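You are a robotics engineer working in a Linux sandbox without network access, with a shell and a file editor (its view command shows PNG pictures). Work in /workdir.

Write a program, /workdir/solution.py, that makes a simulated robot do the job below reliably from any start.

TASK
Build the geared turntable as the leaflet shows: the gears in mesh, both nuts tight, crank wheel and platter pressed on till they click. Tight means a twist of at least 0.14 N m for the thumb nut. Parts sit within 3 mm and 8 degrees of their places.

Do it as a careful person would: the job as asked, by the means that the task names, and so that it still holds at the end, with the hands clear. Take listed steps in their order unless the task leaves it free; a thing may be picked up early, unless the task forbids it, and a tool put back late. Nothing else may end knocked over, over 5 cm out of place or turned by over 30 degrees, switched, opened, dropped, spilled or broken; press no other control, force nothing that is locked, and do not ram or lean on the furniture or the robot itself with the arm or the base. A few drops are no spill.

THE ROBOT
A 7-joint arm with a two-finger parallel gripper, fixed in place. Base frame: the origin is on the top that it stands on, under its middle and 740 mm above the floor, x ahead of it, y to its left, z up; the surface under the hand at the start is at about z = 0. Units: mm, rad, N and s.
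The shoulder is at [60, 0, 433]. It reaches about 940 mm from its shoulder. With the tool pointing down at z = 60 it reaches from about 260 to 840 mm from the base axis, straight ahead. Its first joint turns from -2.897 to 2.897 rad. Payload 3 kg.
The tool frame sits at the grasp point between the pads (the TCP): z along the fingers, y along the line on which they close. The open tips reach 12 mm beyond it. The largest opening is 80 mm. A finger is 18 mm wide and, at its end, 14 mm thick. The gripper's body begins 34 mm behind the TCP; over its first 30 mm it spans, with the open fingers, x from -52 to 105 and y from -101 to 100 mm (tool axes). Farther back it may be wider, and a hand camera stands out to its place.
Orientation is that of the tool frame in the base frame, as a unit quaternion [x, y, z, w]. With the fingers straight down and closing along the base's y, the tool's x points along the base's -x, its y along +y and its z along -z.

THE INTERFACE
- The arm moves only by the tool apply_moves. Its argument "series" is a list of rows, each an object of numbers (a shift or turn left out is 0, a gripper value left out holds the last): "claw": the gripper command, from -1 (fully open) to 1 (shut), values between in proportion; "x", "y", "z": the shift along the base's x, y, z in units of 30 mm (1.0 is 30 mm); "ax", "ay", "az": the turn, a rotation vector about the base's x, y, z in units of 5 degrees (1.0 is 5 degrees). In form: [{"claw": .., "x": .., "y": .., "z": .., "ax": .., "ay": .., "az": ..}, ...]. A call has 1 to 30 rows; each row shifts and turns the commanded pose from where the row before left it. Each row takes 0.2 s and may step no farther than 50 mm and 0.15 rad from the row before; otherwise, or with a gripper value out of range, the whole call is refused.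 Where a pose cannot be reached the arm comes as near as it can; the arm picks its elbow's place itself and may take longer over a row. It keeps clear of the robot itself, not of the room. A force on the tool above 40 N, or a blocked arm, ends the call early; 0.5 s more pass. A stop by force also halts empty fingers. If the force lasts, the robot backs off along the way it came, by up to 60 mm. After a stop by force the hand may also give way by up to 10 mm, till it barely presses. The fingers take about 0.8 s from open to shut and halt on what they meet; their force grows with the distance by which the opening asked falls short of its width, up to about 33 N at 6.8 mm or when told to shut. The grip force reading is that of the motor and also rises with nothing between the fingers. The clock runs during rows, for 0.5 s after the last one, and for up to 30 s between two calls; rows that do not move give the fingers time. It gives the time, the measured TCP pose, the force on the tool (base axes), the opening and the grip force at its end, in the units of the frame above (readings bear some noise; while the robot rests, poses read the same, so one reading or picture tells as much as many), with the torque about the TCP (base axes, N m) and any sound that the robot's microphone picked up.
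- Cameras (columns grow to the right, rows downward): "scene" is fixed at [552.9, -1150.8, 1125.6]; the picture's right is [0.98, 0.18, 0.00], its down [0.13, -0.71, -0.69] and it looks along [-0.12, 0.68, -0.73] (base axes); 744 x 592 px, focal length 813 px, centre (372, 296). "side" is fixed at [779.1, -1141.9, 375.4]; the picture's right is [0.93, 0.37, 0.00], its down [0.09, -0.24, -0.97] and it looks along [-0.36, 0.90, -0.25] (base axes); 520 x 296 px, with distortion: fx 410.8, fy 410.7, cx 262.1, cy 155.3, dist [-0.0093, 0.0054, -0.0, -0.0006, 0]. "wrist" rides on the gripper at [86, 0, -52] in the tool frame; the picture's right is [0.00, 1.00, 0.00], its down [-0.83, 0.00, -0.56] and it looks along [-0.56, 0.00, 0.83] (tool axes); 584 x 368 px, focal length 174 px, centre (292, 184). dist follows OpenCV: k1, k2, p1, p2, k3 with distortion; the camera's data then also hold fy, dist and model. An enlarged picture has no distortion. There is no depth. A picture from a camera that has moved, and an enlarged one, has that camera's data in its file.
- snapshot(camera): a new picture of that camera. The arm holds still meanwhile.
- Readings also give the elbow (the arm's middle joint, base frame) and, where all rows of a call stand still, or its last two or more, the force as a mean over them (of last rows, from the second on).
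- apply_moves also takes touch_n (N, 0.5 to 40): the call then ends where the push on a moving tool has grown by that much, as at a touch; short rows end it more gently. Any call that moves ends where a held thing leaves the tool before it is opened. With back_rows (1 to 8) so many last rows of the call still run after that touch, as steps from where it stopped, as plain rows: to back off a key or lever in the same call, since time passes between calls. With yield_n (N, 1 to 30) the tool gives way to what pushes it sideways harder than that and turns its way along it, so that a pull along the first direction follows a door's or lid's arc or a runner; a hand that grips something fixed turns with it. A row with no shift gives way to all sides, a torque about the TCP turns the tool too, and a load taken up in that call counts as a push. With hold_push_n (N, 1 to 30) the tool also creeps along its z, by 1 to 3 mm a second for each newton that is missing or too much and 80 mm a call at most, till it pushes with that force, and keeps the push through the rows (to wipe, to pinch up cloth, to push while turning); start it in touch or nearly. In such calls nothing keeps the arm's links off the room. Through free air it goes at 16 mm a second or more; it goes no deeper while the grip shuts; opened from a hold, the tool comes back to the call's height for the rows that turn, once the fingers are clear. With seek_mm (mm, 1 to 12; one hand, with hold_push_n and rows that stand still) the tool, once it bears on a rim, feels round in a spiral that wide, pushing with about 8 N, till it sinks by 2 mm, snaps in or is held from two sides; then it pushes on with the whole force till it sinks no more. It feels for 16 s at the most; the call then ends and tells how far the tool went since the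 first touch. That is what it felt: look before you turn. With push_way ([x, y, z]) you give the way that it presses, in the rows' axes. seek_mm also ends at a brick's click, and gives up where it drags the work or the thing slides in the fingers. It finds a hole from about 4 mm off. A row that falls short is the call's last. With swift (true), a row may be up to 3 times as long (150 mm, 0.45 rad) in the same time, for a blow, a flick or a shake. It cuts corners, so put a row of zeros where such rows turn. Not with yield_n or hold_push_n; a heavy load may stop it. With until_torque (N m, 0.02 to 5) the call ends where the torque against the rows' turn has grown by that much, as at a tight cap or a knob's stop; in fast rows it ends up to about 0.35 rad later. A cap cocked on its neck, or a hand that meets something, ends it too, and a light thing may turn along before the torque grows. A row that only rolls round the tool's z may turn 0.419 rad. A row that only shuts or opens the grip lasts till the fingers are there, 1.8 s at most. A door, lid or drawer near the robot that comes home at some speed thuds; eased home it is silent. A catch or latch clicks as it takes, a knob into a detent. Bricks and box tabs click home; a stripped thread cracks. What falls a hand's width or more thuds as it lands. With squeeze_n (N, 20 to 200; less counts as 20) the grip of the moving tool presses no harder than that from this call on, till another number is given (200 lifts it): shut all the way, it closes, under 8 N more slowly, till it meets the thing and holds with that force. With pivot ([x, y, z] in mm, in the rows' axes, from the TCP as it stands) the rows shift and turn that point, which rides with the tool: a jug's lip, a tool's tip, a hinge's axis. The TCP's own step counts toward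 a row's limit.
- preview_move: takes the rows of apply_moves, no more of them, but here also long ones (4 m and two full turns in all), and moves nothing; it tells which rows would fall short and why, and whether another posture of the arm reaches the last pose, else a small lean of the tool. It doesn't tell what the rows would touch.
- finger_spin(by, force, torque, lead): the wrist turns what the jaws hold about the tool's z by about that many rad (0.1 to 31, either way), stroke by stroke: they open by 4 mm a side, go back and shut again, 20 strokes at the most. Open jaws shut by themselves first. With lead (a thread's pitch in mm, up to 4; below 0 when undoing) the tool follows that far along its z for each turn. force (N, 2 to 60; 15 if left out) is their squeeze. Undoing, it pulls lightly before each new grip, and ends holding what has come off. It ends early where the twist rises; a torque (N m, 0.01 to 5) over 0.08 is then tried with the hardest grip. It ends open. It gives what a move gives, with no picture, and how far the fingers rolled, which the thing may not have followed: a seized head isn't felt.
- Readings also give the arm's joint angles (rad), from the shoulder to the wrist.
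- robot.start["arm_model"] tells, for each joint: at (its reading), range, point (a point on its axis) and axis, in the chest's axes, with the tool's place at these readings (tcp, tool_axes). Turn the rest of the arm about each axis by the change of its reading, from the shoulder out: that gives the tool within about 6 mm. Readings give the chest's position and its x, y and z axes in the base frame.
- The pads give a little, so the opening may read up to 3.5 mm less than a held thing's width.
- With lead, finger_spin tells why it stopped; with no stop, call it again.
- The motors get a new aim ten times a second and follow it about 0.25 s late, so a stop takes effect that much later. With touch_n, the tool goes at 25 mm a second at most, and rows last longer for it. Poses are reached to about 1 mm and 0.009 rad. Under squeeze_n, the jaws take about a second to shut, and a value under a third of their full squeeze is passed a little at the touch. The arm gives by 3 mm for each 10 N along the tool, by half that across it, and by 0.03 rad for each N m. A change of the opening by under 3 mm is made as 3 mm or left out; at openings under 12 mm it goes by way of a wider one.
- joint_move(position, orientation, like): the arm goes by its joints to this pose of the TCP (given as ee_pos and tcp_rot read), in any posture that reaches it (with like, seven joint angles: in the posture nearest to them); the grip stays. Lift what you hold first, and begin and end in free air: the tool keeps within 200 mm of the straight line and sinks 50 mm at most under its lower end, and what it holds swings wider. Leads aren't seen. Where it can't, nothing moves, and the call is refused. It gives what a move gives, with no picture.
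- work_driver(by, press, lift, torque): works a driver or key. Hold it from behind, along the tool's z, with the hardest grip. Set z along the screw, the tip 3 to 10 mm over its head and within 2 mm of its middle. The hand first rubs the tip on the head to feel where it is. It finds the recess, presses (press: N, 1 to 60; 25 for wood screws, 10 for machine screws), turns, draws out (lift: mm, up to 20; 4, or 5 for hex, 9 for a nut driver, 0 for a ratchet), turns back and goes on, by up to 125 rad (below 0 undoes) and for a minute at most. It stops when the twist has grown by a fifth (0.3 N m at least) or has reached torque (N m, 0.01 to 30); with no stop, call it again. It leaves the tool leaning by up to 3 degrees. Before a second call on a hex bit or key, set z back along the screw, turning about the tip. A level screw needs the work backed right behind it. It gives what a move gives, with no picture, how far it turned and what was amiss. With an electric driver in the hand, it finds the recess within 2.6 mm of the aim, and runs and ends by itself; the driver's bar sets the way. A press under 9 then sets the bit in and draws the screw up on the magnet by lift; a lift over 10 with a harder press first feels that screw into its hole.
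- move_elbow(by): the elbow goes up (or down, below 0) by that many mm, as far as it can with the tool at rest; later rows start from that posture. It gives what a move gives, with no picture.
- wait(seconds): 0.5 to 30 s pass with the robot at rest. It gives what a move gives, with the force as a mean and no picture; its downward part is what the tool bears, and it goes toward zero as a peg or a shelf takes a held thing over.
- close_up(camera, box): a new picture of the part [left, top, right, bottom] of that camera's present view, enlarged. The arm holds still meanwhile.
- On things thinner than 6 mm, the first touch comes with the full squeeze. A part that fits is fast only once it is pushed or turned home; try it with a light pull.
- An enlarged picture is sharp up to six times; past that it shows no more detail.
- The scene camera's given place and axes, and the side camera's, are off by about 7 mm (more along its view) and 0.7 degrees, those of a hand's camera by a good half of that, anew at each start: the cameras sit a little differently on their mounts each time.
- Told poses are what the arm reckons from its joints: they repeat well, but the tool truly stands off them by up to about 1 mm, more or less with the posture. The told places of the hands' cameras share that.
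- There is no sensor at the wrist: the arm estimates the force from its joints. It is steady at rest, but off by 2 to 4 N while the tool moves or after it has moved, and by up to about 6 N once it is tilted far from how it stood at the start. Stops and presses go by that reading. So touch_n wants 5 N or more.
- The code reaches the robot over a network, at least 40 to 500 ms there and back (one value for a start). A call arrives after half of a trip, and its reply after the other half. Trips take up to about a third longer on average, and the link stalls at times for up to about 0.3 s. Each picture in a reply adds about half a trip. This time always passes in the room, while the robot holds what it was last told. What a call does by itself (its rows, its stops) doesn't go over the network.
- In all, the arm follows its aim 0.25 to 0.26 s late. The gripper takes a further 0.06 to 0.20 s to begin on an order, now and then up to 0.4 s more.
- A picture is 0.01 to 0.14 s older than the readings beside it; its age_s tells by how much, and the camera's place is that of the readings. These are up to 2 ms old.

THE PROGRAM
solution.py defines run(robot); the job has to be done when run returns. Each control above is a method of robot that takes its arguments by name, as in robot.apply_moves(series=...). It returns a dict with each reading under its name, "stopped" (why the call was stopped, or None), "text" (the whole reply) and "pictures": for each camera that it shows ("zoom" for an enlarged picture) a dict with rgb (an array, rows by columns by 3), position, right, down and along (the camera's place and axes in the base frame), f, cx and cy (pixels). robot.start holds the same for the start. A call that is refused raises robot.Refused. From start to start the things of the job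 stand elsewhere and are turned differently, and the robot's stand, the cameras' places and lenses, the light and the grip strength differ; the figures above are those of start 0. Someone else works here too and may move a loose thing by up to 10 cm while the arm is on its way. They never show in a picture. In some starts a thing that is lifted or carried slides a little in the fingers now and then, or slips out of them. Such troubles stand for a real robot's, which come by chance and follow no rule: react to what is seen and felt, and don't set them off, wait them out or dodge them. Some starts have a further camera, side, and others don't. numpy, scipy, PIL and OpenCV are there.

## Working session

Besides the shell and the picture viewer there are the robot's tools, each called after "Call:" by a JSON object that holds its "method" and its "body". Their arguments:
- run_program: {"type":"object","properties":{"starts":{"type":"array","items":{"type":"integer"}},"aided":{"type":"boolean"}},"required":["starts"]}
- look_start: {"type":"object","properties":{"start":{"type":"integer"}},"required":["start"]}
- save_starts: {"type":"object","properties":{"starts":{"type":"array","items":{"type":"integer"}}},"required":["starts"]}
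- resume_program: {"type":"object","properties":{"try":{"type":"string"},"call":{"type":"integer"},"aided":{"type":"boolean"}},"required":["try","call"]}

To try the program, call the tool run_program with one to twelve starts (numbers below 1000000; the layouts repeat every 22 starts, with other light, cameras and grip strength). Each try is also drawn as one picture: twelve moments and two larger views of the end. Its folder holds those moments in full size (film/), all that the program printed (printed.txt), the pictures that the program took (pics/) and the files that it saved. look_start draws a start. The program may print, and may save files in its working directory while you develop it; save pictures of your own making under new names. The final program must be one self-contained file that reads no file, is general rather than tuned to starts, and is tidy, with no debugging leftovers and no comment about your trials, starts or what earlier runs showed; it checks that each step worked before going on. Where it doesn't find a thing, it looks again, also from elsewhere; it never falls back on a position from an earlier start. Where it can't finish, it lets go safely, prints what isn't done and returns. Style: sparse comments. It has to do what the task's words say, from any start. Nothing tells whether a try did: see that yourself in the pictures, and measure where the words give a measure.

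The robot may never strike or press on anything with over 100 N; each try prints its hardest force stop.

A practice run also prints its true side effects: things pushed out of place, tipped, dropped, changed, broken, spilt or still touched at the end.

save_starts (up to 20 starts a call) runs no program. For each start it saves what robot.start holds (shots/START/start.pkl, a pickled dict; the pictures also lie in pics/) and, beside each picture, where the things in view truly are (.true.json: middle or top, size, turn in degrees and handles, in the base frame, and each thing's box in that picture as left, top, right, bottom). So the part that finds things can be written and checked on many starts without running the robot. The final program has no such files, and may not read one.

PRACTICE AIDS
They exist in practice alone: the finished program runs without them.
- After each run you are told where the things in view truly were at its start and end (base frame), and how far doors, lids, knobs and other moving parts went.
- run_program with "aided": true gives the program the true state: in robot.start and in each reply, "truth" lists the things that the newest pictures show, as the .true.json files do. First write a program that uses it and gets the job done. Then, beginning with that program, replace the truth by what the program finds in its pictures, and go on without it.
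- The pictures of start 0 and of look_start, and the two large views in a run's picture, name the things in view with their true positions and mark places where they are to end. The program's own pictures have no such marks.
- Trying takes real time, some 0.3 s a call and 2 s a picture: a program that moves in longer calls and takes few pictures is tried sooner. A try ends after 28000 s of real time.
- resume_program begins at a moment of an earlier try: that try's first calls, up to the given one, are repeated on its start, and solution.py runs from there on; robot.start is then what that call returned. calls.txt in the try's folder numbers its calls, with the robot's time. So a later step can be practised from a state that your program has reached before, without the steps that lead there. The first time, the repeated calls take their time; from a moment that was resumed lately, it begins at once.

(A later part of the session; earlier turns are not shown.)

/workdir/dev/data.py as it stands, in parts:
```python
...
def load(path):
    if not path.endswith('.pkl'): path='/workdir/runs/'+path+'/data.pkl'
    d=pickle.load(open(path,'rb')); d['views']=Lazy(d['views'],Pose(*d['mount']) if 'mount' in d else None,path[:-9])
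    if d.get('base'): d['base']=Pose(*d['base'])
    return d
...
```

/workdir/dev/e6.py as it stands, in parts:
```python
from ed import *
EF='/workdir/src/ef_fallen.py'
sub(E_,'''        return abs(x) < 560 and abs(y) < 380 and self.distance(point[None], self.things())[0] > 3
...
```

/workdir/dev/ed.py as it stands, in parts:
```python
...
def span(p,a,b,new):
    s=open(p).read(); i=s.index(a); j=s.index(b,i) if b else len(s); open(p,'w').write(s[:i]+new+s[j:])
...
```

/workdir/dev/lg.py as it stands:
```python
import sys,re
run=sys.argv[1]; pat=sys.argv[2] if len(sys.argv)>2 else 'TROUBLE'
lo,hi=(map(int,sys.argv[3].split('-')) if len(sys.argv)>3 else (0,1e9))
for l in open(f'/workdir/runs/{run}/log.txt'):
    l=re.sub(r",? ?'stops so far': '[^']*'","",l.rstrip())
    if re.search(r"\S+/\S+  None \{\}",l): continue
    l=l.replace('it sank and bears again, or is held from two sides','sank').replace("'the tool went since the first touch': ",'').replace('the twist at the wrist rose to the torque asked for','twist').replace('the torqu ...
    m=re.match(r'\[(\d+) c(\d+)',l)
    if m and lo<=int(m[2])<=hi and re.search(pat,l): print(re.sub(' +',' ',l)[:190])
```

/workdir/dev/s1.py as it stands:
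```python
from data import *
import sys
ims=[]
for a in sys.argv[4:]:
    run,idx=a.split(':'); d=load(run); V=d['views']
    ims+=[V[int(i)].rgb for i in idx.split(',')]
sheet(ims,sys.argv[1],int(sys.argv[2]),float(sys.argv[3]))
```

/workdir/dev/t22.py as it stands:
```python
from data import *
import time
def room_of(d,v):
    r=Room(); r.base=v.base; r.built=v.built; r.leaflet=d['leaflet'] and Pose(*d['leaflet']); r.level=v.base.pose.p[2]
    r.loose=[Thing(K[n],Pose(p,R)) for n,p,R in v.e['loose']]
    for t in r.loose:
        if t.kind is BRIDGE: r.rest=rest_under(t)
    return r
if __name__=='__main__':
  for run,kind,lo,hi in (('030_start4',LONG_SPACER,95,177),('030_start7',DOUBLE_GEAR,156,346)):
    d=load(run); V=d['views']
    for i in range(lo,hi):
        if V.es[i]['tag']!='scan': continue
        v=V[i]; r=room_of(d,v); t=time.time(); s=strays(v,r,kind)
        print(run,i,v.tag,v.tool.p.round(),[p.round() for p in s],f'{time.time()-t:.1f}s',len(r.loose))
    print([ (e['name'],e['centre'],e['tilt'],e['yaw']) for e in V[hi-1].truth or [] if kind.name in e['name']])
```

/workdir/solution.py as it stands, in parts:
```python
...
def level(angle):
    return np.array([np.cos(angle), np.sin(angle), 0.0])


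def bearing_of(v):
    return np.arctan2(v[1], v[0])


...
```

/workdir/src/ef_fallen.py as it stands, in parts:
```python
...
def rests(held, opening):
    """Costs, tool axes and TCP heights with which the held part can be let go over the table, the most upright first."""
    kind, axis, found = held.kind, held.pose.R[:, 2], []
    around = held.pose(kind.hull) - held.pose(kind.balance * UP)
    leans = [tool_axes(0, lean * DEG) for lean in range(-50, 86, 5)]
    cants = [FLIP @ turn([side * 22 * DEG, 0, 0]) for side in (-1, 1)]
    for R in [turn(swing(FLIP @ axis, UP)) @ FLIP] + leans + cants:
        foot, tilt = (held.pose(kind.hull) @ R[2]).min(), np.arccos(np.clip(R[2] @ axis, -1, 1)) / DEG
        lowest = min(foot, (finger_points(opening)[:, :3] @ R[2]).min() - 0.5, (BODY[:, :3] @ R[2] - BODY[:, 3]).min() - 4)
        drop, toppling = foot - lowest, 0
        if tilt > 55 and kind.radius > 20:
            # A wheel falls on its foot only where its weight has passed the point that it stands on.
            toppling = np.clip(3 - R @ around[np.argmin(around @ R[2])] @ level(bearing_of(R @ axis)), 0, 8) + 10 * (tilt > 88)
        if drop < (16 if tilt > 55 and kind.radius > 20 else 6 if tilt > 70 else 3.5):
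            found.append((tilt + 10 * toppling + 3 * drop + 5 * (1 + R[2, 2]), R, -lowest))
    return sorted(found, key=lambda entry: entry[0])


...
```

```bash
cd /workdir; for s in 70 3 12; do echo == $s; python3 dev/lg.py 044_start$s 'TROUBLE|TRUE|EXAM|PUSH|ASIDE|grasp|preview|stopped|touch' | cut -c1-160 | grep -v 'set_aside' ; done; cat /tmp/r0.txt /tmp/r1.txt
```

```text
== 70
[104 c90 v52] TROUBLE the double gear is no longer there @pick<fetch
[138 c117 v58] grasp [ 371. -359. 61.] z[ 0.47 0.88 -0.09] open27
[162 c129 v58] ASIDE [ 381. -340. 58.]
[176 c141 v64] TRUE [([363.0, -380.0, 13.0], 136)] flipped
[196 c152 v69] EXAMINE platter gear at [ 363. -376. 10.] -> [ 362.4 -381.2 14.7] ax[-0.04 -0.76 -0.65] m0.89 Terr[-0.6 -1.2 1.7] y-158 t136
[196 c153 v69] grasp [ 363. -382. 20.] z[-0.05 0.51 -0.86] open66
[223 c163 v69] grasp [ 396. -358. 29.] z[ 0.1 -0.86 -0.5 ] open66
[242 c174 v69] ASIDE [ 396. -354. 17.]
[256 c185 v75] TRUE [([394.0, -358.0, 15.0], 0)] count1
[283 c203 v80] grasp [ 384. -259. 61.] z[ 0.54 0.84 -0.09] open71
[300 c211 v80] ASIDE [ 396. -241. 60.]
[314 c225 v88] TRUE [([394.0, -358.0, 15.0], 0), ([413.0, -227.0, 10.0], 0)] flipped
[314 c229 v91] grasp [259. 20. 25.] z[-0.26 -0.04 -0.97] open61
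[350 c246 v96] grasp [496. -87. 24.] z[-0.16 0.2 -0.97] open61
[368 c255 v96] ASIDE [495. -86. 1.]
[394 c276 v102] grasp [ 464. -367. 61.] z[ 0.79 0.61 -0.09] open61
[411 c284 v102] ASIDE [ 480. -354. 59.]
[426 c297 v109] TRUE [([497.0, -364.0, 22.0], 40)] flipped
[446 c308 v114] EXAMINE crank wheel at [ 501. -368. 10.] -> [ 497.6 -365.8 22.7] ax[-0.5 0.32 0.8 ] m0.87 Terr[ 0.6 -1.8 0.7] y147 t40
[446 c309 v114] grasp [ 494. -361. 26.] z[ 0.24 0.09 -0.97] open61
[472 c321 v114] grasp [ 507. -379. 26.] z[-0.31 0.39 -0.87] open61
[490 c332 v114] ASIDE [ 509. -383. 1.]
[493 c343 v123] TRUE [([509.0, -381.0, 20.0], 0)] count1
== 3
[85 c92 v51] grasp [451. -14. 59.] z[-0.25 -0.96 -0.09] open40
[100 c100 v51] ASIDE [445. -35. 58.]
[112 c110 v55] TRUE [([444.0, -38.0, 9.0], 0), ([253.0, 33.0, 9.0], 0)] flipped
[134 c133 v64] preview would fall short: row 5, 6, 7, 8, 9, 10, 11, 12 (row 5: the arm is stretched; short by 12.0 mm and 0.035 rad; another posture of the arm 
[134 c134 v64] grasp [ 372. -360. 59.] z[ 0.76 0.64 -0.09] open27
[150 c142 v64] ASIDE [ 389. -346. 58.]
[164 c152 v68] TRUE [([407.0, -333.0, 15.0], 0)] flipped
[164 c156 v71] grasp [ 805. -368. 24.] z[ 0.39 -0.17 -0.91] open71
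[187 c172 v76] grasp [ 599. -359. 24.] z[ 0.36 -0.21 -0.91] open71
[203 c182 v76] ASIDE [ 601. -360. -1.]
[221 c202 v83] preview would fall short: row 8, 9, 10, 11 (row 8: joint 2 at its end (1 is at the shoulder); short by 7.0 mm and 0.0 rad; another posture of the
[221 c203 v83] preview would fall short: row 7, 8, 9, 10, 11, 12 (row 7: joint 2 at its end (1 is at the shoulder); short by 7.0 mm and 0.0 rad; another posture
[221 c204 v83] preview would fall short: row 9, 10 (row 9: joint 2 at its end (1 is at the shoulder); short by 6.0 mm and 0.0 rad; another posture of the arm re
[221 c205 v83] grasp [ 590. -351. 59.] z[ 0.49 0.87 -0.09] open71
[238 c214 v83] ASIDE [ 601. -332. 57.]
[251 c226 v89] TRUE [([407.0, -333.0, 15.0], 0), ([622.0, -296.0, 10.0], 0)] flipped
[278 c251 v97] grasp [ 330. -311. 59.] z[ 0.09 0.99 -0.09] open61
[296 c261 v97] ASIDE [ 332. -289. 57.]
[308 c273 v103] TRUE [([346.0, -251.0, 22.0], 40)] flipped
[324 c284 v108] EXAMINE crank wheel at [ 345. -253. 10.] -> [ 345.5 -250.5 20.7] ax[0.17 0.6 0.78] m0.96 Terr[-0.5 0.5 -1.3] y138 t40
[324 c285 v108] grasp [ 344. -252. 23.] z[ 0.21 -0.07 -0.98] open61
[342 c295 v108] grasp [ 331. -292. 19.] z[ 0.37 0.52 -0.77] open61
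[356 c304 v108] ASIDE [ 332. -289. -1.]
[367 c313 v112] TRUE [([331.0, -291.0, 20.0], 0)] count1
== 12
[119 c86 v45] preview would fall short: row 5, 6, 7, 8, 9, 10, 11, 12, 13 (row 5: the arm is stretched; short by 7.0 mm and 0.14 rad; another posture of the arm
[119 c87 v45] grasp [389. 318. 59.] z[-0.84 0.54 -0.09] open40
[138 c95 v45] ASIDE [370. 330. 57.]
[152 c107 v51] TRUE [([53.0, 267.0, 9.0], 0), ([354.0, 340.0, 9.0], 0)] flipped
[182 c127 v59] preview would fall short: row 6, 7, 8, 9, 10, 11 (row 6: the arm is stretched; short by 8.0 mm and 0.0 rad; another posture of the arm reaches th
[182 c128 v59] grasp [392. 226. 59.] z[-0.98 0.15 -0.09] open27
[206 c139 v59] ASIDE [370. 230. 57.]
[220 c150 v64] TRUE [([421.0, 246.0, 13.0], 135)] flipped
[241 c161 v69] EXAMINE platter gear at [422. 254. 10.] -> [420.9 245.6 13.4] ax[ 0.11 -0.75 -0.66] m0.86 Terr[-0.1 -0.4 0.4] y55 t135
[241 c162 v69] grasp [421. 245. 18.] z[-0.01 0.52 -0.86] open66
[268 c172 v69] grasp [368. 226. 28.] z[-0.45 -0.74 -0.5 ] open66
[286 c181 v69] ASIDE [370. 230. 16.]
[291 c192 v77] TRUE [([375.0, 236.0, 15.0], 0)] count1
[329 c212 v82] grasp [389. 558. 59.] z[-0.85 0.52 -0.09] open71
[349 c220 v82] ASIDE [370. 570. 57.]
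[365 c228 v84] TRUE [([375.0, 236.0, 15.0], 0), ([387.0, 574.0, 29.0], 90)] flipped
[383 c239 v89] EXAMINE platter at [395. 578. 10.] -> [387.7 573.8 28.9] ax[ 0.85 -0.52 0.01] m0.90 Terr[ 0.7 -0.2 -0.1] y-121 t90
[383 c240 v89] grasp [394. 570. 31.] z[-0.54 0.33 -0.78] open71
[408 c250 v89] grasp [368. 571. 17.] z[ 0.69 -0.33 -0.64] open71
[427 c259 v89] ASIDE [370. 570. -1.]
[433 c264 v91] TRUE [([375.0, 236.0, 15.0], 0), ([372.0, 570.0, 10.0], 0)] count1
[467 c286 v96] grasp [312. 412. 59.] z[-0.99 -0.12 -0.09] open61
[486 c295 v96] ASIDE [290. 410. 57.]
[500 c309 v104] TRUE [([313.0, 412.0, 24.0], 90)] flipped
[524 c320 v109] EXAMINE crank wheel at [309. 414. 10.] -> [312. 412. 23.7] ax[ 0.99 0.12 -0.01] m0.94 Terr[-1. 0. -0.3] y97 t90
[524 c321 v109] grasp [308. 410. 35.] z[-0.66 0.01 -0.75] open61
[550 c331 v109] grasp [295. 438. 16.] z[-0.33 -0.63 -0.71] open61
[576 c343 v109] ASIDE [290. 430. 0.]
[581 c352 v115] TRUE [([289.0, 430.0, 20.0], 0)] count1
160 40_start30 thrust bearing m0.48 tilt90 [515. 279.  18.] NEG was None
238 43_start64 thrust bearing m0.47 tilt58 [514. 435.   4.] NEG was m0.51
244 43_start64 bridge m0.76 tilt0 [489. 281.   2.] err[-54.4  51.5 -24.9] T0 was m0.76
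3 of 45
195 40_start47 bridge m0.80 tilt180 [ 671. -252.    3.] err[ 88.9   4.9 -23.8] T0 was m0.80
227 42_start59 bridge m0.81 tilt0 [ 579. -170.    2.] err[ 32.7  50.6 -24.8] T0 was m0.81
245 43_start64 bridge m0.75 tilt179 [617. 284.   2.] err[ 73.9  53.6 -24.7] T0 was m0.75
255 43_start67 bridge m0.66 tilt1 [ 649. -246.    2.] err[ 67.1   9.6 -24.9] T0 was m0.66
261 43_start69 bridge m0.80 tilt22 [ 558. -161.    8.] err[-22.1  96.4 -18.6] T0 was m0.80
263 43_start69 bridge m0.80 tilt22 [ 558. -161.    8.] err[109.6 -33.6 -18.6] T0 was m0.80
265 43_start69 bridge m0.80 tilt158 [ 558. -161.    8.] err[109.8 -33.7 -18.6] T0 was m0.80
267 43_start69 bridge m0.78 tilt22 [ 558. -160.    9.] err[109.7 -33.4 -18.4] T0 was m0.78
8 of 41
```

```bash
cd /workdir && cat > /tmp/t4.py <<'EOF'
import sys; sys.path.insert(0,'/workdir/dev')
from t22 import *
d=load('044_start70'); last=None
for i,e in enumerate(d['views'].es):
    for t in e.get('truth') or []:
        if 'pillar' in t['name'] and t['centre'][1]<-300:
            s=(t['centre'],t['tilt'])
            if s!=last or 100<i<108: print(i,e['tag'],s)
            last=s
EOF
python3 /tmp/t4.py; python3 dev/s1.py /tmp/a.png 3 1 044_start70:98,102,103,109,110,111
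```

```text
0 locate_base ([507.0, -411.0, 18.0], 0)
101 seen_in_hand ([507.0, -411.0, 18.0], 0)
102 scan ([526.0, -426.0, 7.0], 90)
103 identify ([526.0, -426.0, 7.0], 90)
104 identify ([526.0, -426.0, 7.0], 90)
105 identify ([526.0, -426.0, 7.0], 90)
106 identify ([526.0, -426.0, 7.0], 90)
107 identify ([526.0, -426.0, 7.0], 90)
```

View /tmp/a.png

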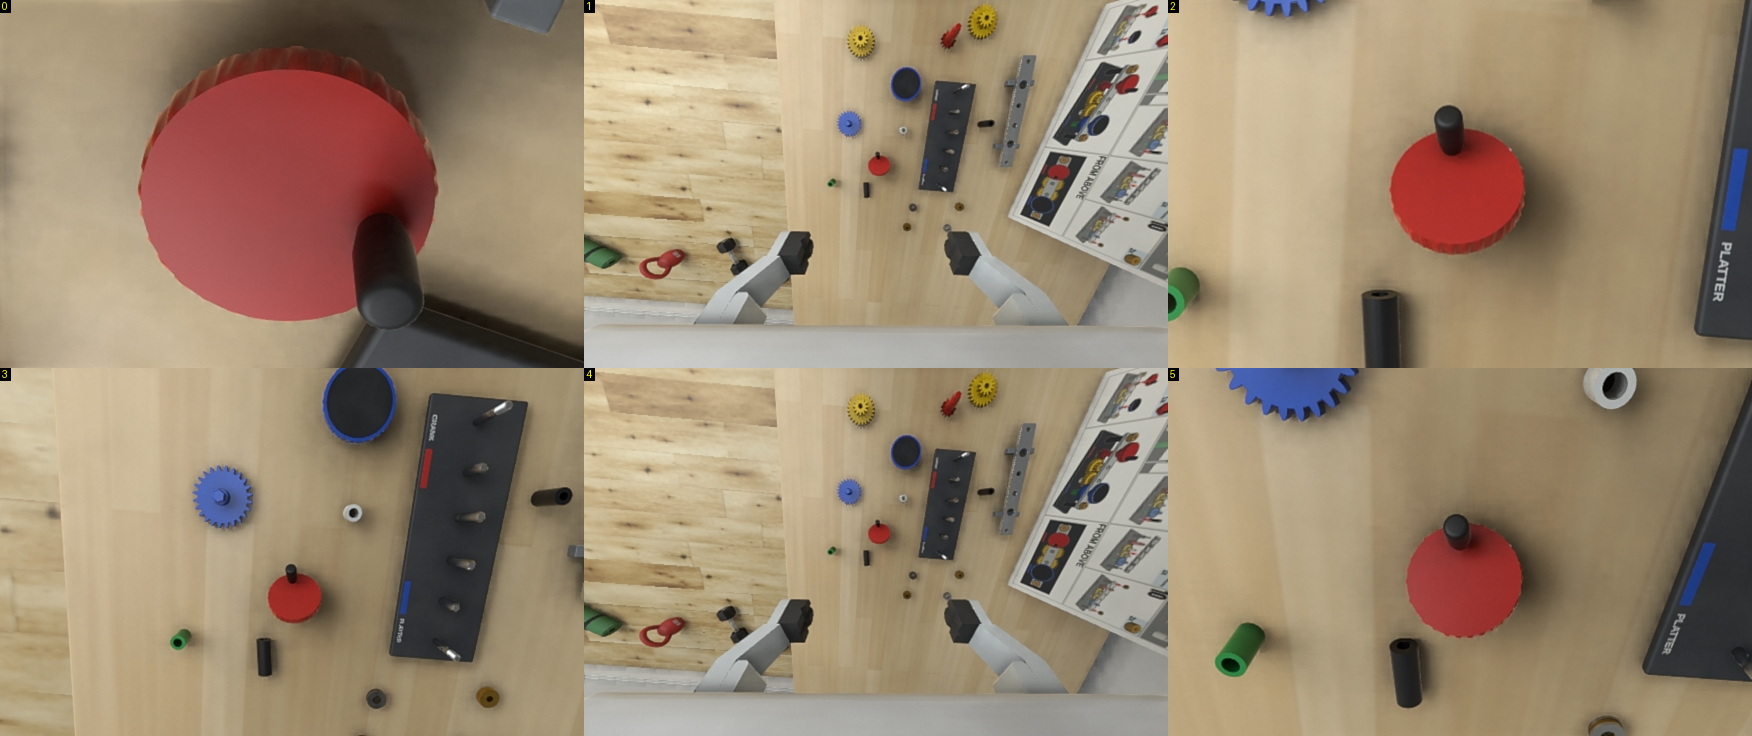

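```bash
cd /workdir && python3 - <<'EOF'
import sys; sys.path.insert(0,'/workdir/dev')
from ed import *
EF='/workdir/src/ef_fallen.py'
span(EF,'''        drop, toppling = foot - lowest, 0''','''    return sorted(found, key=lambda entry: entry[0])''','''        drop, on_rim = foot - lowest, tilt > 55 and kind.radius > 20
        # A wheel falls on its foot only where its weight has passed the point that it stands on.
        passed = R @ around[np.argmin(around @ R[2])] @ level(bearing_of(R @ axis))
        doubt = on_rim * (np.clip(3 - passed, 0, 8) + 10 * (tilt > 88))
        if drop < (16 if on_rim else 6 if tilt > 70 else 3.5):
            found.append((tilt + 10 * doubt + 3 * drop + 5 * (1 + R[2, 2]), R, -lowest))
''')
EOF
python3 dev/build.py; awk 'length>128{print FILENAME": "FNR": "length}' solution.py; wc -l solution.py; python3 dev/t41.py | tail -6; grep -n "print(\|open(\|truth\|pickle" solution.py; cp solution.py /tmp/clean_v42.py; cp -r src /tmp/src_v42
```

```text
2132 solution.py
037_start27 platter [ 144. -143.   12.] 5s grasp [644.4  -13.85  24.42] camz -0.59 20 held [ 0.14 -0.    3.4 ] rest 88.43252140972929 80.0 59.999999999999986 27.418551283180804
   setting [679.69 -27.28  27.19] 80.0 0s
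037_start27 double gear [ 144. -143.    9.] 5s grasp [634.65 -16.02  16.16] camz -0.5 52 held [-8.22  0.    3.78] rest 117.29880916901779 70.00000000000003 80.0 47.569483339289874
   setting [599.43 -32.1   47.34] 70.00000000000001 0s
037_start27 thumb nut [ 144. -143.    6.] 5s grasp [641.23 -12.37  15.95] camz -0.42 19.2 held [4.23 0.   3.49] rest 120.06846364905682 105.0 50.00000000000001 15.551656215979127
   setting [654.08 -27.48  15.32] 105.0 0s
2118:                print(f"While clearing the hand: {trouble}.")
2129:        print(f"Stopped because {trouble}.")
2132:    print(f"Not done: {', '.join(undone)}." if undone else "The turntable is built.")
```

Call:
{"method": "run_program", "body": {"starts": [100,101,102,103,104,105,106,107,108,109,110,111]}}

```text
start 100: the program ran to its end; ended at 1389 s after 1100 calls; force stops 0; side effects: none; picture: runs/045_start100/film.png
truly, at the start (base frame, mm): thrust bearing middle [254.0, 765.0, 4.0], turned 83.0 degrees; bridge pillar middle [51.0, 792.0, 18.0], turned -92.0 degrees; thrust bearing middle [271.0, 538.0, 4.0], turned 79.0 degrees; bridge pillar middle [81.0, 760.0, 18.0], turned -59.0 degrees; short spacer middle [105.0, 654.0, 8.0], turned -166.0 degrees; long spacer middle [204.0, 588.0, 13.0], turned -42.0 degrees; drive gear middle [289.0, 155.0, 24.0], turned -28.0 degrees; double gear middle [53.0, 267.0, 9.0], turned 155.0 degrees; double gear middle [408.0, 294.0, 9.0], turned 163.0 degrees; platter gear middle [289.0, 245.0, 15.0], turned -155.0 degrees; gear bridge middle [52.0, 501.0, 15.0], turned 86.0 degrees; thumb nut middle [116.0, 610.0, 6.0], turned 139.0 degrees; thumb nut middle [364.0, 456.0, 6.0], turned -154.0 degrees; crank wheel middle [271.0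, 405.0, 20.0], turned 137.0 degrees; platter middle [35.0, 651.0, 10.0], turned 93.0 degrees; turntable base middle [170.0, 450.0, 32.0], turned 90.0 degrees
truly, at the end (base frame, mm): thrust bearing middle [171.0, 432.0, 13.0], turned 81.0 degrees; bridge pillar middle [173.0, 542.0, 27.0], turned -110.0 degrees; thrust bearing middle [171.0, 395.0, 13.0], turned 106.0 degrees; bridge pillar middle [170.0, 357.0, 27.0], turned -71.0 degrees; short spacer middle [172.0, 468.0, 18.0], turned -175.0 degrees; long spacer middle [173.0, 505.0, 22.0], turned -44.0 degrees; drive gear middle [171.0, 395.0, 40.0], turned -113.0 degrees; double gear middle [172.0, 468.0, 34.0], turned -39.0 degrees; double gear middle [172.0, 432.0, 25.0], turned -105.0 degrees; platter gear middle [172.0, 504.0, 49.0], turned -122.0 degrees; gear bridge middle [172.0, 450.0, 47.0], turned 89.0 degrees; thumb nut middle [173.0, 543.0, 56.0], turned 108.0 degrees; thumb nut middle [171.0, 357.0, 56.0], turned -162.0 degrees; crank wheel middle [171.0, 395.0, 74.0], turned 131.0 degrees; platter middle [172.0, 504.0, 63.0], turned 53.0 degrees; turntable base middle [172.0, 450.0, 32.0], turned 89.0 degrees
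The turntable is built.

start 101: the program ran to its end; ended at 1673 s after 1203 calls; force stops 0; side effects: none; picture: runs/045_start101/film.png
truly, at the start (base frame, mm): thrust bearing middle [613.0, 129.0, 4.0], turned -50.0 degrees; bridge pillar middle [723.0, 278.0, 18.0], turned -5.0 degrees; thrust bearing middle [702.0, 229.0, 4.0], turned 99.0 degrees; bridge pillar middle [686.0, 128.0, 18.0], turned 18.0 degrees; short spacer middle [617.0, 317.0, 8.0], turned -98.0 degrees; long spacer middle [683.0, -9.0, 13.0], turned 7.0 degrees; drive gear middle [519.0, 19.0, 24.0], turned 131.0 degrees; double gear middle [224.0, -12.0, 9.0], turned 128.0 degrees; double gear middle [240.0, 94.0, 9.0], turned -4.0 degrees; platter gear middle [194.0, 317.0, 15.0], turned 142.0 degrees; gear bridge middle [401.0, 308.0, 15.0], turned 1.0 degrees; thumb nut middle [776.0, 13.0, 6.0], turned -134.0 degrees; thumb nut middle [651.0, 82.0, 6.0], turned 112.0 degrees; crank wheel middle [252.0, 216.0, 20.0], turned -47.0 degrees; platter middle [772.0, 351.0, 10.0], turned 17.0 degrees; leaflet middle [346.0, 503.0, 133.0], turned 3.0 degrees
truly, at the end (base frame, mm): thrust bearing middle [394.0, 181.0, 13.0], turned -27.0 degrees; bridge pillar middle [542.0, 180.0, 27.0], turned -5.0 degrees; thrust bearing middle [430.0, 180.0, 14.0], turned 92.0 degrees; bridge pillar middle [355.0, 180.0, 27.0], turned 40.0 degrees; short spacer middle [466.0, 180.0, 18.0], turned -109.0 degrees; long spacer middle [503.0, 180.0, 22.0], turned 24.0 degrees; drive gear middle [393.0, 180.0, 40.0], turned 126.0 degrees; double gear middle [467.0, 180.0, 34.0], turned 133.0 degrees; double gear middle [430.0, 180.0, 26.0], turned 2.0 degrees; platter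 gear middle [503.0, 180.0, 49.0], turned 94.0 degrees; gear bridge middle [449.0, 180.0, 47.0], turned 0.0 degrees; thumb nut middle [541.0, 180.0, 56.0], turned -122.0 degrees; thumb nut middle [355.0, 180.0, 56.0], turned 122.0 degrees; crank wheel middle [393.0, 180.0, 74.0], turned -59.0 degrees; platter middle [503.0, 180.0, 63.0], turned -23.0 degrees; turntable base middle [448.0, 180.0, 32.0], turned 0.0 degrees
The turntable is built.

start 102: the program ran to its end; ended at 2047 s after 1399 calls; force stops 0; side effects: none; picture: runs/045_start102/film.png
truly, at the start (base frame, mm): thrust bearing middle [689.0, -225.0, 4.0], turned -122.0 degrees; bridge pillar middle [544.0, -317.0, 18.0], turned 156.0 degrees; thrust bearing middle [619.0, -320.0, 4.0], turned 32.0 degrees; bridge pillar middle [722.0, -165.0, 18.0], turned 167.0 degrees; short spacer middle [433.0, -279.0, 8.0], turned -177.0 degrees; long spacer middle [569.0, -501.0, 13.0], turned 71.0 degrees; drive gear middle [390.0, -331.0, 24.0], turned 95.0 degrees; double gear middle [191.0, -186.0, 9.0], turned 125.0 degrees; double gear middle [435.0, -23.0, 9.0], turned -4.0 degrees; platter gear middle [296.0, -61.0, 15.0], turned -68.0 degrees; gear bridge middle [610.0, -90.0, 15.0], turned -20.0 degrees; thumb nut middle [390.0, -200.0, 6.0], turned -148.0 degrees; thumb nut middle [697.0, -270.0, 6.0], turned 49.0 degrees; crank wheel middle [274.0, -244.0, 20.0], turned 53.0 degrees; platter middle [745.0, -400.0, 10.0], turned -151.0 degrees; turntable base middle [516.0, -191.0, 32.0], turned -45.0 degrees
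truly, at the end (base frame, mm): bridge pillar middle [447.0, -126.0, 27.0], turned 178.0 degrees; bridge pillar middle [578.0, -257.0, 27.0], turned 156.0 degrees; long spacer middle [551.0, -230.0, 22.0], turned 91.0 degrees; drive gear middle [474.0, -152.0, 40.0], turned 107.0 degrees; double gear middle [526.0, -204.0, 34.0], turned 92.0 degrees; double gear middle [500.0, -179.0, 27.0], turned -23.0 degrees; platter gear middle [551.0, -230.0, 49.0], turned -73.0 degrees; gear bridge middle [512.0, -191.0, 47.0], turned -45.0 degrees; thumb nut middle [447.0, -126.0, 56.0], turned 154.0 degrees; thumb nut middle [578.0, -257.0, 56.0], turned 36.0 degrees; crank wheel middle [474.0, -152.0, 74.0], turned 107.0 degrees; platter middle [551.0, -230.0, 63.0], turned -140.0 degrees; turntable base middle [513.0, -191.0, 32.0], turned -45.0 degrees; parts rest middle [610.0, -90.0, 6.0], turned -20.0 degrees; leaflet middle [783.0, 24.0, 133.0], turned -48.0 degrees
The turntable is built.

start 103: the program ran to its end; ended at 1456 s after 1267 calls; force stops 0; side effects: none; picture: runs/045_start103/film.png
truly, at the start (base frame, mm): thrust bearing middle [596.0, -278.0, 4.0], turned 88.0 degrees; bridge pillar middle [760.0, -352.0, 18.0], turned 137.0 degrees; thrust bearing middle [701.0, -431.0, 4.0], turned 23.0 degrees; bridge pillar middle [368.0, -260.0, 18.0], turned 138.0 degrees; short spacer middle [438.0, -283.0, 8.0], turned 126.0 degrees; long spacer middle [395.0, -233.0, 13.0], turned 146.0 degrees; drive gear middle [368.0, 113.0, 24.0], turned 42.0 degrees; double gear middle [239.0, -254.0, 9.0], turned -93.0 degrees; double gear middle [300.0, -163.0, 9.0], turned 21.0 degrees; platter gear middle [249.0, 71.0,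 15.0], turned 15.0 degrees; gear bridge middle [630.0, -169.0, 15.0], turned -51.0 degrees; thumb nut middle [659.0, -108.0, 6.0], turned 30.0 degrees; thumb nut middle [481.0, -453.0, 6.0], turned 32.0 degrees; crank wheel middle [392.0, 35.0, 20.0], turned -129.0 degrees; platter middle [427.0, -385.0, 10.0], turned -72.0 degrees; leaflet middle [620.0, 133.0, 133.0], turned -46.0 degrees
truly, at the end (base frame, mm): bridge pillar middle [544.0, -222.0, 27.0], turned 174.0 degrees; bridge pillar middle [414.0, -89.0, 27.0], turned 156.0 degrees; long spacer middle [518.0, -195.0, 22.0], turned -144.0 degrees; drive gear middle [440.0, -117.0, 40.0], turned -138.0 degrees; double gear middle [466.0, -142.0, 25.0], turned -154.0 degrees; double gear middle [492.0, -169.0, 34.0], turned -88.0 degrees; platter gear middle [517.0, -195.0, 49.0], turned 34.0 degrees; gear bridge middle [479.0, -156.0, 47.0], turned -46.0 degrees; thumb nut middle [414.0, -90.0, 56.0], turned -51.0 degrees; thumb nut middle [544.0, -222.0, 56.0], turned 42.0 degrees; crank wheel middle [440.0, -117.0, 74.0], turned 99.0 degrees; platter middle [517.0, -195.0, 63.0], turned -22.0 degrees; turntable base middle [479.0, -156.0, 32.0], turned -45.0 degrees; parts rest middle [636.0, -164.0, 6.0], turned -51.0 degrees; leaflet middle [620.0, 133.0, 133.0], turned -46.0 degrees
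The turntable is built.

start 104: the program ran to its end; ended at 1376 s after 1148 calls; force stops 0; side effects: none; picture: runs/045_start104/film.png
truly, at the start (base frame, mm): thrust bearing middle [194.0, 675.0, 4.0], turned -79.0 degrees; bridge pillar middle [296.0, 513.0, 18.0], turned -148.0 degrees; thrust bearing middle [368.0, 402.0, 4.0], turned -91.0 degrees; bridge pillar middle [460.0, 735.0, 18.0], turned 83.0 degrees; short spacer middle [466.0, 466.0, 8.0], turned 78.0 degrees; long spacer middle [307.0, 555.0, 13.0], turned 67.0 degrees; drive gear middle [142.0, 297.0, 24.0], turned 124.0 degrees; double gear middle [-27.0, 254.0, 9.0], turned -158.0 degrees; double gear middle [-47.0, 456.0, 9.0], turned -51.0 degrees; platter gear middle [17.0, 344.0, 15.0], turned -94.0 degrees; gear bridge middle [58.0, 568.0, 15.0], turned 33.0 degrees; thumb nut middle [309.0, 363.0, 6.0], turned -166.0 degrees; thumb nut middle [294.0, 665.0, 6.0], turned 76.0 degrees; crank wheel middle [220.0, 401.0, 20.0], turned -42.0 degrees; platter middle [285.0, 763.0, 10.0], turned 146.0 degrees; turntable base middle [156.0, 481.0, 32.0], turned 45.0 degrees
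truly, at the end (base frame, mm): thrust bearing middle [145.0, 465.0, 15.0], turned -69.0 degrees; bridge pillar middle [92.0, 412.0, 27.0], turned -126.0 degrees; thrust bearing middle [119.0, 439.0, 13.0], turned -68.0 degrees; bridge pillar middle [224.0, 544.0, 27.0], turned 67.0 degrees; short spacer middle [170.0, 491.0, 18.0], turned 109.0 degrees; long spacer middle [196.0, 516.0, 22.0], turned 69.0 degrees; drive gear middle [119.0, 438.0, 40.0], turned 135.0 degrees; double gear middle [171.0, 491.0, 34.0], turned 153.0 degrees; double gear middle [145.0, 464.0, 27.0], turned -114.0 degrees; platter gear middle [196.0, 517.0, 49.0], turned -119.0 degrees; gear bridge middle [158.0, 477.0, 47.0], turned 45.0 degrees; thumb nut middle [92.0, 411.0, 56.0], turned -154.0 degrees; thumb nut middle [223.0, 544.0, 56.0], turned 60.0 degrees; crank wheel middle [119.0, 438.0, 74.0], turned -105.0 degrees; platter middle [197.0, 517.0, 63.0], turned 119.0 degrees; turntable base middle [158.0, 478.0, 32.0], turned 45.0 degrees
The turntable is built.

start 105: the program ran to its end; ended at 1604 s after 1231 calls; force stops 0; side effects: none; picture: runs/045_start105/film.png
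truly, at the start (base frame, mm): thrust bearing middle [416.0, 105.0, 4.0], turned -175.0 degrees; bridge pillar middle [756.0, 34.0, 18.0], turned 43.0 degrees; thrust bearing middle [640.0, 70.0, 4.0], turned 179.0 degrees; bridge pillar middle [546.0, 27.0, 18.0], turned -101.0 degrees; short spacer middle [508.0, 1.0, 8.0], turned 161.0 degrees; long spacer middle [479.0, 90.0, 13.0], turned -100.0 degrees; drive gear middle [305.0, 210.0, 24.0], turned 103.0 degrees; double gear middle [366.0, 24.0, 9.0], turned -72.0 degrees; double gear middle [264.0, 377.0, 9.0], turned -8.0 degrees; platter gear middle [260.0, -9.0, 15.0], turned 161.0 degrees; gear bridge middle [459.0, 289.0, 15.0], turned 8.0 degrees; thumb nut middle [815.0, 271.0, 6.0], turned -51.0 degrees; thumb nut middle [633.0, 265.0, 6.0], turned 132.0 degrees; crank wheel middle [326.0, 138.0, 20.0], turned 135.0 degrees; platter middle [736.0, 130.0, 10.0], turned 22.0 degrees; parts rest middle [459.0, 289.0, 6.0], turned 8.0 degrees
truly, at the end (base frame, mm): thrust bearing middle [480.0, 179.0, 14.0], turned -160.0 degrees; bridge pillar middle [590.0, 179.0, 27.0], turned 58.0 degrees; thrust bearing middle [443.0, 180.0, 13.0], turned -159.0 degrees; bridge pillar middle [404.0, 179.0, 27.0], turned -78.0 degrees; short spacer middle [516.0, 179.0, 18.0], turned -177.0 degrees; long spacer middle [553.0, 179.0, 22.0], turned -122.0 degrees; drive gear middle [443.0, 179.0, 40.0], turned 51.0 degrees; double gear middle [516.0, 179.0, 34.0], turned -67.0 degrees; double gear middle [479.0, 179.0, 26.0], turned -20.0 degrees; platter gear middle [552.0, 179.0, 49.0], turned 178.0 degrees; gear bridge middle [498.0, 179.0, 47.0], turned -1.0 degrees; thumb nut middle [591.0, 179.0, 56.0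], turned -73.0 degrees; thumb nut middle [405.0, 180.0, 56.0], turned 106.0 degrees; crank wheel middle [443.0, 179.0, 74.0], turned 108.0 degrees; platter middle [552.0, 179.0, 63.0], turned -4.0 degrees; turntable base middle [498.0, 179.0, 32.0], turned 0.0 degrees
The turntable is built.

start 106: the program ran to its end; ended at 1631 s after 1076 calls; force stops 0; side effects: none; picture: runs/045_start106/film.png
truly, at the start (base frame, mm): thrust bearing middle [737.0, 327.0, 4.0], turned -141.0 degrees; bridge pillar middle [662.0, 154.0, 18.0], turned 29.0 degrees; thrust bearing middle [479.0, 145.0, 4.0], turned -17.0 degrees; bridge pillar middle [803.0, 213.0, 18.0], turned 118.0 degrees; short spacer middle [725.0, 111.0, 8.0], turned -11.0 degrees; long spacer middle [828.0, 83.0, 13.0], turned 137.0 degrees; drive gear middle [611.0, 70.0, 24.0], turned 93.0 degrees; double gear middle [313.0, 169.0, 9.0], turned 124.0 degrees; double gear middle [442.0, 66.0, 9.0], turned 29.0 degrees; platter gear middle [133.0, 384.0, 15.0], turned 64.0 degrees; gear bridge middle [430.0, 332.0, 15.0], turned 1.0 degrees; thumb nut middle [552.0, 54.0, 6.0], turned -34.0 degrees; thumb nut middle [659.0, 88.0, 6.0], turned 126.0 degrees; crank wheel middle [278.0, 311.0, 20.0], turned -104.0 degrees; platter middle [661.0, 270.0, 10.0], turned 11.0 degrees
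truly, at the end (base frame, mm): thrust bearing middle [481.0, 230.0, 14.0], turned -144.0 degrees; bridge pillar middle [405.0, 229.0, 27.0], turned 52.0 degrees; bridge pillar middle [592.0, 229.0, 27.0], turned 123.0 degrees; short spacer middle [517.0, 230.0, 18.0], turned 56.0 degrees; long spacer middle [553.0, 230.0, 22.0], turned 158.0 degrees; drive gear middle [444.0, 230.0, 40.0], turned 108.0 degrees; double gear middle [517.0, 230.0, 34.0], turned 122.0 degrees; double gear middle [480.0, 229.0, 26.0], turned 56.0 degrees; platter gear middle [553.0, 230.0, 49.0], turned 9.0 degrees; gear bridge middle [499.0, 230.0, 47.0], turned 0.0 degrees; thumb nut middle [406.0, 229.0, 56.0], turned -25.0 degrees; thumb nut middle [592.0, 230.0, 56.0], turned 121.0 degrees; crank wheel middle [444.0, 230.0, 74.0], turned 173.0 degrees; platter middle [553.0, 230.0, 63.0], turned 8.0 degrees; turntable base middle [499.0, 230.0, 32.0], turned 0.0 degrees; parts rest middle [430.0, 332.0, 6.0], turned 1.0 degrees
The turntable is built.

start 107: the program ran to its end; ended at 1653 s after 1130 calls; force stops 0; side effects: none; picture: runs/045_start107/film.png
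truly, at the start (base frame, mm): thrust bearing middle [665.0, 350.0, 4.0], turned -137.0 degrees; bridge pillar middle [734.0, -23.0, 18.0], turned -106.0 degrees; thrust bearing middle [756.0, 218.0, 4.0], turned 138.0 degrees; bridge pillar middle [556.0, 132.0, 18.0], turned 180.0 degrees; short spacer middle [750.0, 293.0, 8.0], turned -135.0 degrees; long spacer middle [719.0, 154.0, 13.0], turned -15.0 degrees; drive gear middle [604.0, 79.0, 24.0], turned -130.0 degrees; double gear middle [250.0, 213.0, 9.0], turned -58.0 degrees; double gear middle [292.0, 107.0, 9.0], turned -72.0 degrees; platter gear middle [307.0, 327.0, 15.0], turned -168.0 degrees; gear bridge middle [511.0, 351.0, 15.0], turned 20.0 degrees; thumb nut middle [747.0, 100.0, 6.0], turned -32.0 degrees; thumb nut middle [714.0, 408.0, 6.0], turned 39.0 degrees; crank wheel middle [413.0, 138.0, 20.0], turned 111.0 degrees; platter middle [860.0, 225.0, 10.0], turned 34.0 degrees; turntable base middle [550.0, 230.0, 32.0], turned 0.0 degrees
truly, at the end (base frame, mm): thrust bearing middle [494.0, 231.0, 13.0], turned -139.0 degrees; bridge pillar middle [641.0, 228.0, 27.0], turned -84.0 degrees; thrust bearing middle [530.0, 230.0, 13.0], turned 157.0 degrees; bridge pillar middle [455.0, 232.0, 27.0], turned -136.0 degrees; short spacer middle [567.0, 229.0, 18.0], turned -136.0 degrees; long spacer middle [603.0, 228.0, 22.0], turned -9.0 degrees; drive gear middle [493.0, 231.0, 40.0], turned -105.0 degrees; double gear middle [530.0, 230.0, 25.0], turned -109.0 degrees; double gear middle [567.0, 229.0, 34.0], turned -68.0 degrees; platter gear middle [603.0, 228.0, 49.0], turned 162.0 degrees; gear bridge middle [548.0, 229.0, 47.0], turned -1.0 degrees; thumb nut middle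 [455.0, 231.0, 56.0], turned -30.0 degrees; thumb nut middle [641.0, 228.0, 56.0], turned 5.0 degrees; crank wheel middle [493.0, 231.0, 74.0], turned 72.0 degrees; platter middle [603.0, 228.0, 63.0], turned -14.0 degrees; turntable base middle [548.0, 229.0, 32.0], turned -1.0 degrees
The turntable is built.

start 108: the program ran to its end; ended at 2037 s after 1355 calls; force stops 0; side effects: none; picture: runs/045_start108/film.png
truly, at the start (base frame, mm): thrust bearing middle [462.0, 16.0, 4.0], turned -113.0 degrees; bridge pillar middle [690.0, 115.0, 18.0], turned -100.0 degrees; thrust bearing middle [666.0, 277.0, 4.0], turned -173.0 degrees; bridge pillar middle [543.0, 150.0, 18.0], turned -149.0 degrees; short spacer middle [498.0, 118.0, 8.0], turned 122.0 degrees; long spacer middle [413.0, 51.0, 13.0], turned 12.0 degrees; drive gear middle [609.0, 143.0, 24.0], turned 175.0 degrees; double gear middle [262.0, 259.0, 9.0], turned 130.0 degrees; double gear middle [223.0, 119.0, 9.0], turned -156.0 degrees; platter gear middle [106.0, 321.0, 15.0], turned 48.0 degrees; gear bridge middle [491.0, 362.0, 15.0], turned 1.0 degrees; thumb nut middle [826.0, 222.0, 6.0], turned -158.0 degrees; thumb nut middle [799.0, 113.0, 6.0], turned 2.0 degrees; crank wheel middle [383.0, 122.0, 20.0], turned 45.0 degrees; platter middle [720.0, 25.0, 10.0], turned 2.0 degrees; turntable base middle [450.0, 230.0, 32.0], turned 0.0 degrees
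truly, at the end (base frame, mm): thrust bearing middle [394.0, 229.0, 13.0], turned -113.0 degrees; bridge pillar middle [542.0, 228.0, 27.0], turned -85.0 degrees; thrust bearing middle [431.0, 228.0, 13.0], turned -157.0 degrees; bridge pillar middle [356.0, 228.0, 27.0], turned -117.0 degrees; long spacer middle [504.0, 228.0, 22.0], turned 33.0 degrees; drive gear middle [394.0, 228.0, 40.0], turned -123.0 degrees; double gear middle [431.0, 228.0, 25.0], turned 98.0 degrees; double gear middle [467.0, 228.0, 34.0], turned -170.0 degrees; platter gear middle [504.0, 228.0, 49.0], turned -10.0 degrees; gear bridge middle [449.0, 228.0, 47.0], turned 0.0 degrees; thumb nut middle [542.0, 228.0, 56.0], turned -167.0 degrees; thumb nut middle [356.0, 228.0, 56.0], turned 20.0 degrees; crank wheel middle [394.0, 228.0, 74.0], turned 117.0 degrees; platter middle [504.0, 228.0, 63.0], turned -8.0 degrees; turntable base middle [449.0, 228.0, 32.0], turned 0.0 degrees; parts rest middle [491.0, 357.0, 6.0], turned 1.0 degrees
The turntable is built.

start 109: the program ran to its end; ended at 1246 s after 1096 calls; force stops 0; side effects: none; picture: runs/045_start109/film.png
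truly, at the start (base frame, mm): thrust bearing middle [625.0, 392.0, 4.0], turned 178.0 degrees; bridge pillar middle [707.0, 78.0, 18.0], turned -72.0 degrees; thrust bearing middle [430.0, 77.0, 4.0], turned 27.0 degrees; bridge pillar middle [753.0, 86.0, 18.0], turned 132.0 degrees; short spacer middle [534.0, 131.0, 8.0], turned -165.0 degrees; long spacer middle [664.0, 224.0, 13.0], turned -127.0 degrees; drive gear middle [274.0, 260.0, 24.0], turned 109.0 degrees; double gear middle [352.0, 74.0, 9.0], turned -14.0 degrees; double gear middle [515.0, 35.0, 9.0], turned -159.0 degrees; platter gear middle [272.0, 328.0, 15.0], turned -179.0 degrees; gear bridge middle [459.0, 322.0, 15.0], turned 0.0 degrees; thumb nut middle [604.0, 225.0, 6.0], turned 67.0 degrees; thumb nut middle [796.0, 123.0, 6.0], turned -103.0 degrees; crank wheel middle [176.0, 168.0, 20.0], turned -39.0 degrees; platter middle [759.0, 300.0, 10.0], turned -124.0 degrees; turntable base middle [450.0, 230.0, 32.0], turned 0.0 degrees
truly, at the end (base frame, mm): thrust bearing middle [432.0, 229.0, 14.0], turned -158.0 degrees; bridge pillar middle [356.0, 229.0, 27.0], turned -42.0 degrees; thrust bearing middle [395.0, 229.0, 13.0], turned 50.0 degrees; bridge pillar middle [543.0, 227.0, 27.0], turned 159.0 degrees; short spacer middle [468.0, 229.0, 18.0], turned -135.0 degrees; long spacer middle [505.0, 228.0, 22.0], turned -116.0 degrees; drive gear middle [395.0, 229.0, 40.0], turned 95.0 degrees; double gear middle [468.0, 229.0, 34.0], turned -12.0 degrees; double gear middle [431.0, 229.0, 26.0], turned -131.0 degrees; platter gear middle [504.0, 228.0, 49.0], turned 150.0 degrees; gear bridge middle [450.0, 228.0, 47.0], turned -1.0 degrees; thumb nut middle [357.0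, 229.0, 56.0], turned 75.0 degrees; thumb nut middle [543.0, 228.0, 56.0], turned -103.0 degrees; crank wheel middle [395.0, 229.0, 74.0], turned -83.0 degrees; platter middle [504.0, 228.0, 63.0], turned -150.0 degrees; turntable base middle [450.0, 228.0, 32.0], turned 0.0 degrees
The turntable is built.

start 110: the program ran to its end; ended at 1406 s after 1060 calls; force stops 0; side effects: none; picture: runs/045_start110/film.png
truly, at the start (base frame, mm): thrust bearing middle [555.0, -379.0, 4.0], turned -173.0 degrees; bridge pillar middle [696.0, -320.0, 18.0], turned -110.0 degrees; thrust bearing middle [480.0, -413.0, 4.0], turned -3.0 degrees; bridge pillar middle [604.0, -370.0, 18.0], turned 149.0 degrees; short spacer middle [364.0, -84.0, 8.0], turned 49.0 degrees; long spacer middle [657.0, -406.0, 13.0], turned 14.0 degrees; drive gear middle [325.0, 25.0, 24.0], turned -24.0 degrees; double gear middle [299.0, -121.0, 9.0], turned -78.0 degrees; double gear middle [311.0, -362.0, 9.0], turned -77.0 degrees; platter gear middle [229.0, -285.0, 15.0], turned 164.0 degrees; gear bridge middle [597.0, -166.0, 15.0], turned -35.0 degrees; thumb nut middle [630.0, -314.0, 6.0], turned -46.0 degrees; thumb nut middle [697.0, -252.0, 6.0], turned -27.0 degrees; crank wheel middle [409.0, -38.0, 20.0], turned -36.0 degrees; platter middle [790.0, -392.0, 10.0], turned 174.0 degrees; turntable base middle [481.0, -226.0, 32.0], turned -45.0 degrees
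truly, at the end (base frame, mm): thrust bearing middle [467.0, -214.0, 13.0], turned -172.0 degrees; bridge pillar middle [545.0, -294.0, 27.0], turned -116.0 degrees; thrust bearing middle [441.0, -188.0, 13.0], turned 19.0 degrees; bridge pillar middle [414.0, -161.0, 27.0], turned 157.0 degrees; short spacer middle [492.0, -240.0, 18.0], turned 33.0 degrees; long spacer middle [518.0, -266.0, 22.0], turned 21.0 degrees; drive gear middle [441.0, -188.0, 40.0], turned -56.0 degrees; double gear middle [492.0, -240.0, 34.0], turned -74.0 degrees; double gear middle [466.0, -214.0, 25.0], turned -49.0 degrees; platter gear middle [518.0, -266.0, 49.0], turned -171.0 degrees; gear bridge middle [479.0, -228.0, 47.0], turned -45.0 degrees; thumb nut middle [414.0, -161.0, 56.0], turned -61.0 degrees; thumb nut middle [545.0, -293.0, 56.0], turned -35.0 degrees; crank wheel middle [441.0, -188.0, 74.0], turned -116.0 degrees; platter middle [518.0, -266.0, 63.0], turned 132.0 degrees; turntable base middle [479.0, -227.0, 32.0], turned -45.0 degrees
The turntable is built.

start 111: the program ran to its end; ended at 1789 s after 1104 calls; force stops 1, the hardest at 40 N; side effects: none; picture: runs/045_start111/film.png
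truly, at the start (base frame, mm): thrust bearing middle [560.0, -518.0, 4.0], turned -53.0 degrees; bridge pillar middle [654.0, -109.0, 18.0], turned -90.0 degrees; thrust bearing middle [822.0, -196.0, 4.0], turned -132.0 degrees; bridge pillar middle [784.0, -286.0, 18.0], turned -55.0 degrees; short spacer middle [444.0, -277.0, 8.0], turned -171.0 degrees; long spacer middle [547.0, 6.0, 13.0], turned 116.0 degrees; drive gear middle [335.0, -166.0, 24.0], turned -89.0 degrees; double gear middle [505.0, 45.0, 9.0], turned 34.0 degrees; double gear middle [490.0, -336.0, 9.0], turned -15.0 degrees; platter gear middle [242.0, 109.0, 15.0], turned -62.0 degrees; gear bridge middle [567.0, -114.0, 15.0], turned -49.0 degrees; thumb nut middle [728.0, -266.0, 6.0], turned 8.0 degrees; thumb nut middle [733.0, -149.0, 6.0], turned -179.0 degrees; crank wheel middle [314.0, -313.0, 20.0], turned -136.0 degrees; platter middle [755.0, -451.0, 10.0], turned -33.0 degrees; turntable base middle [516.0, -191.0, 32.0], turned -45.0 degrees
truly, at the end (base frame, mm): thrust bearing middle [475.0, -151.0, 15.0], turned -23.0 degrees; bridge pillar middle [654.0, -109.0, 18.0], turned -90.0 degrees; thrust bearing middle [501.0, -177.0, 16.0], turned 158.0 degrees; bridge pillar middle [784.0, -286.0, 18.0], turned -55.0 degrees; short spacer middle [444.0, -277.0, 8.0], turned -171.0 degrees; long spacer middle [547.0, 6.0, 13.0], turned 116.0 degrees; drive gear middle [335.0, -166.0, 24.0], turned -89.0 degrees; double gear middle [505.0, 45.0, 9.0], turned 34.0 degrees; double gear middle [490.0, -336.0, 9.0], turned -15.0 degrees; platter gear middle [242.0, 109.0, 15.0], turned -62.0 degrees; gear bridge middle [567.0, -114.0, 15.0], turned -49.0 degrees; thumb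 nut middle [728.0, -266.0, 6.0], turned 8.0 degrees; thumb nut middle [733.0, -149.0, 6.0], turned -179.0 degrees; crank wheel middle [314.0, -313.0, 20.0], turned -136.0 degrees; platter middle [755.0, -451.0, 10.0], turned -33.0 degrees; turntable base middle [514.0, -190.0, 32.0], turned -45.0 degrees
Stopped because the thrust bearing does not get to its seat.
Not done: thrust bearing, short spacer, long spacer, drive gear, double gear, double gear, platter gear, pillar, pillar, bridge, thumb nut, thumb nut, crank wheel, platter.
```

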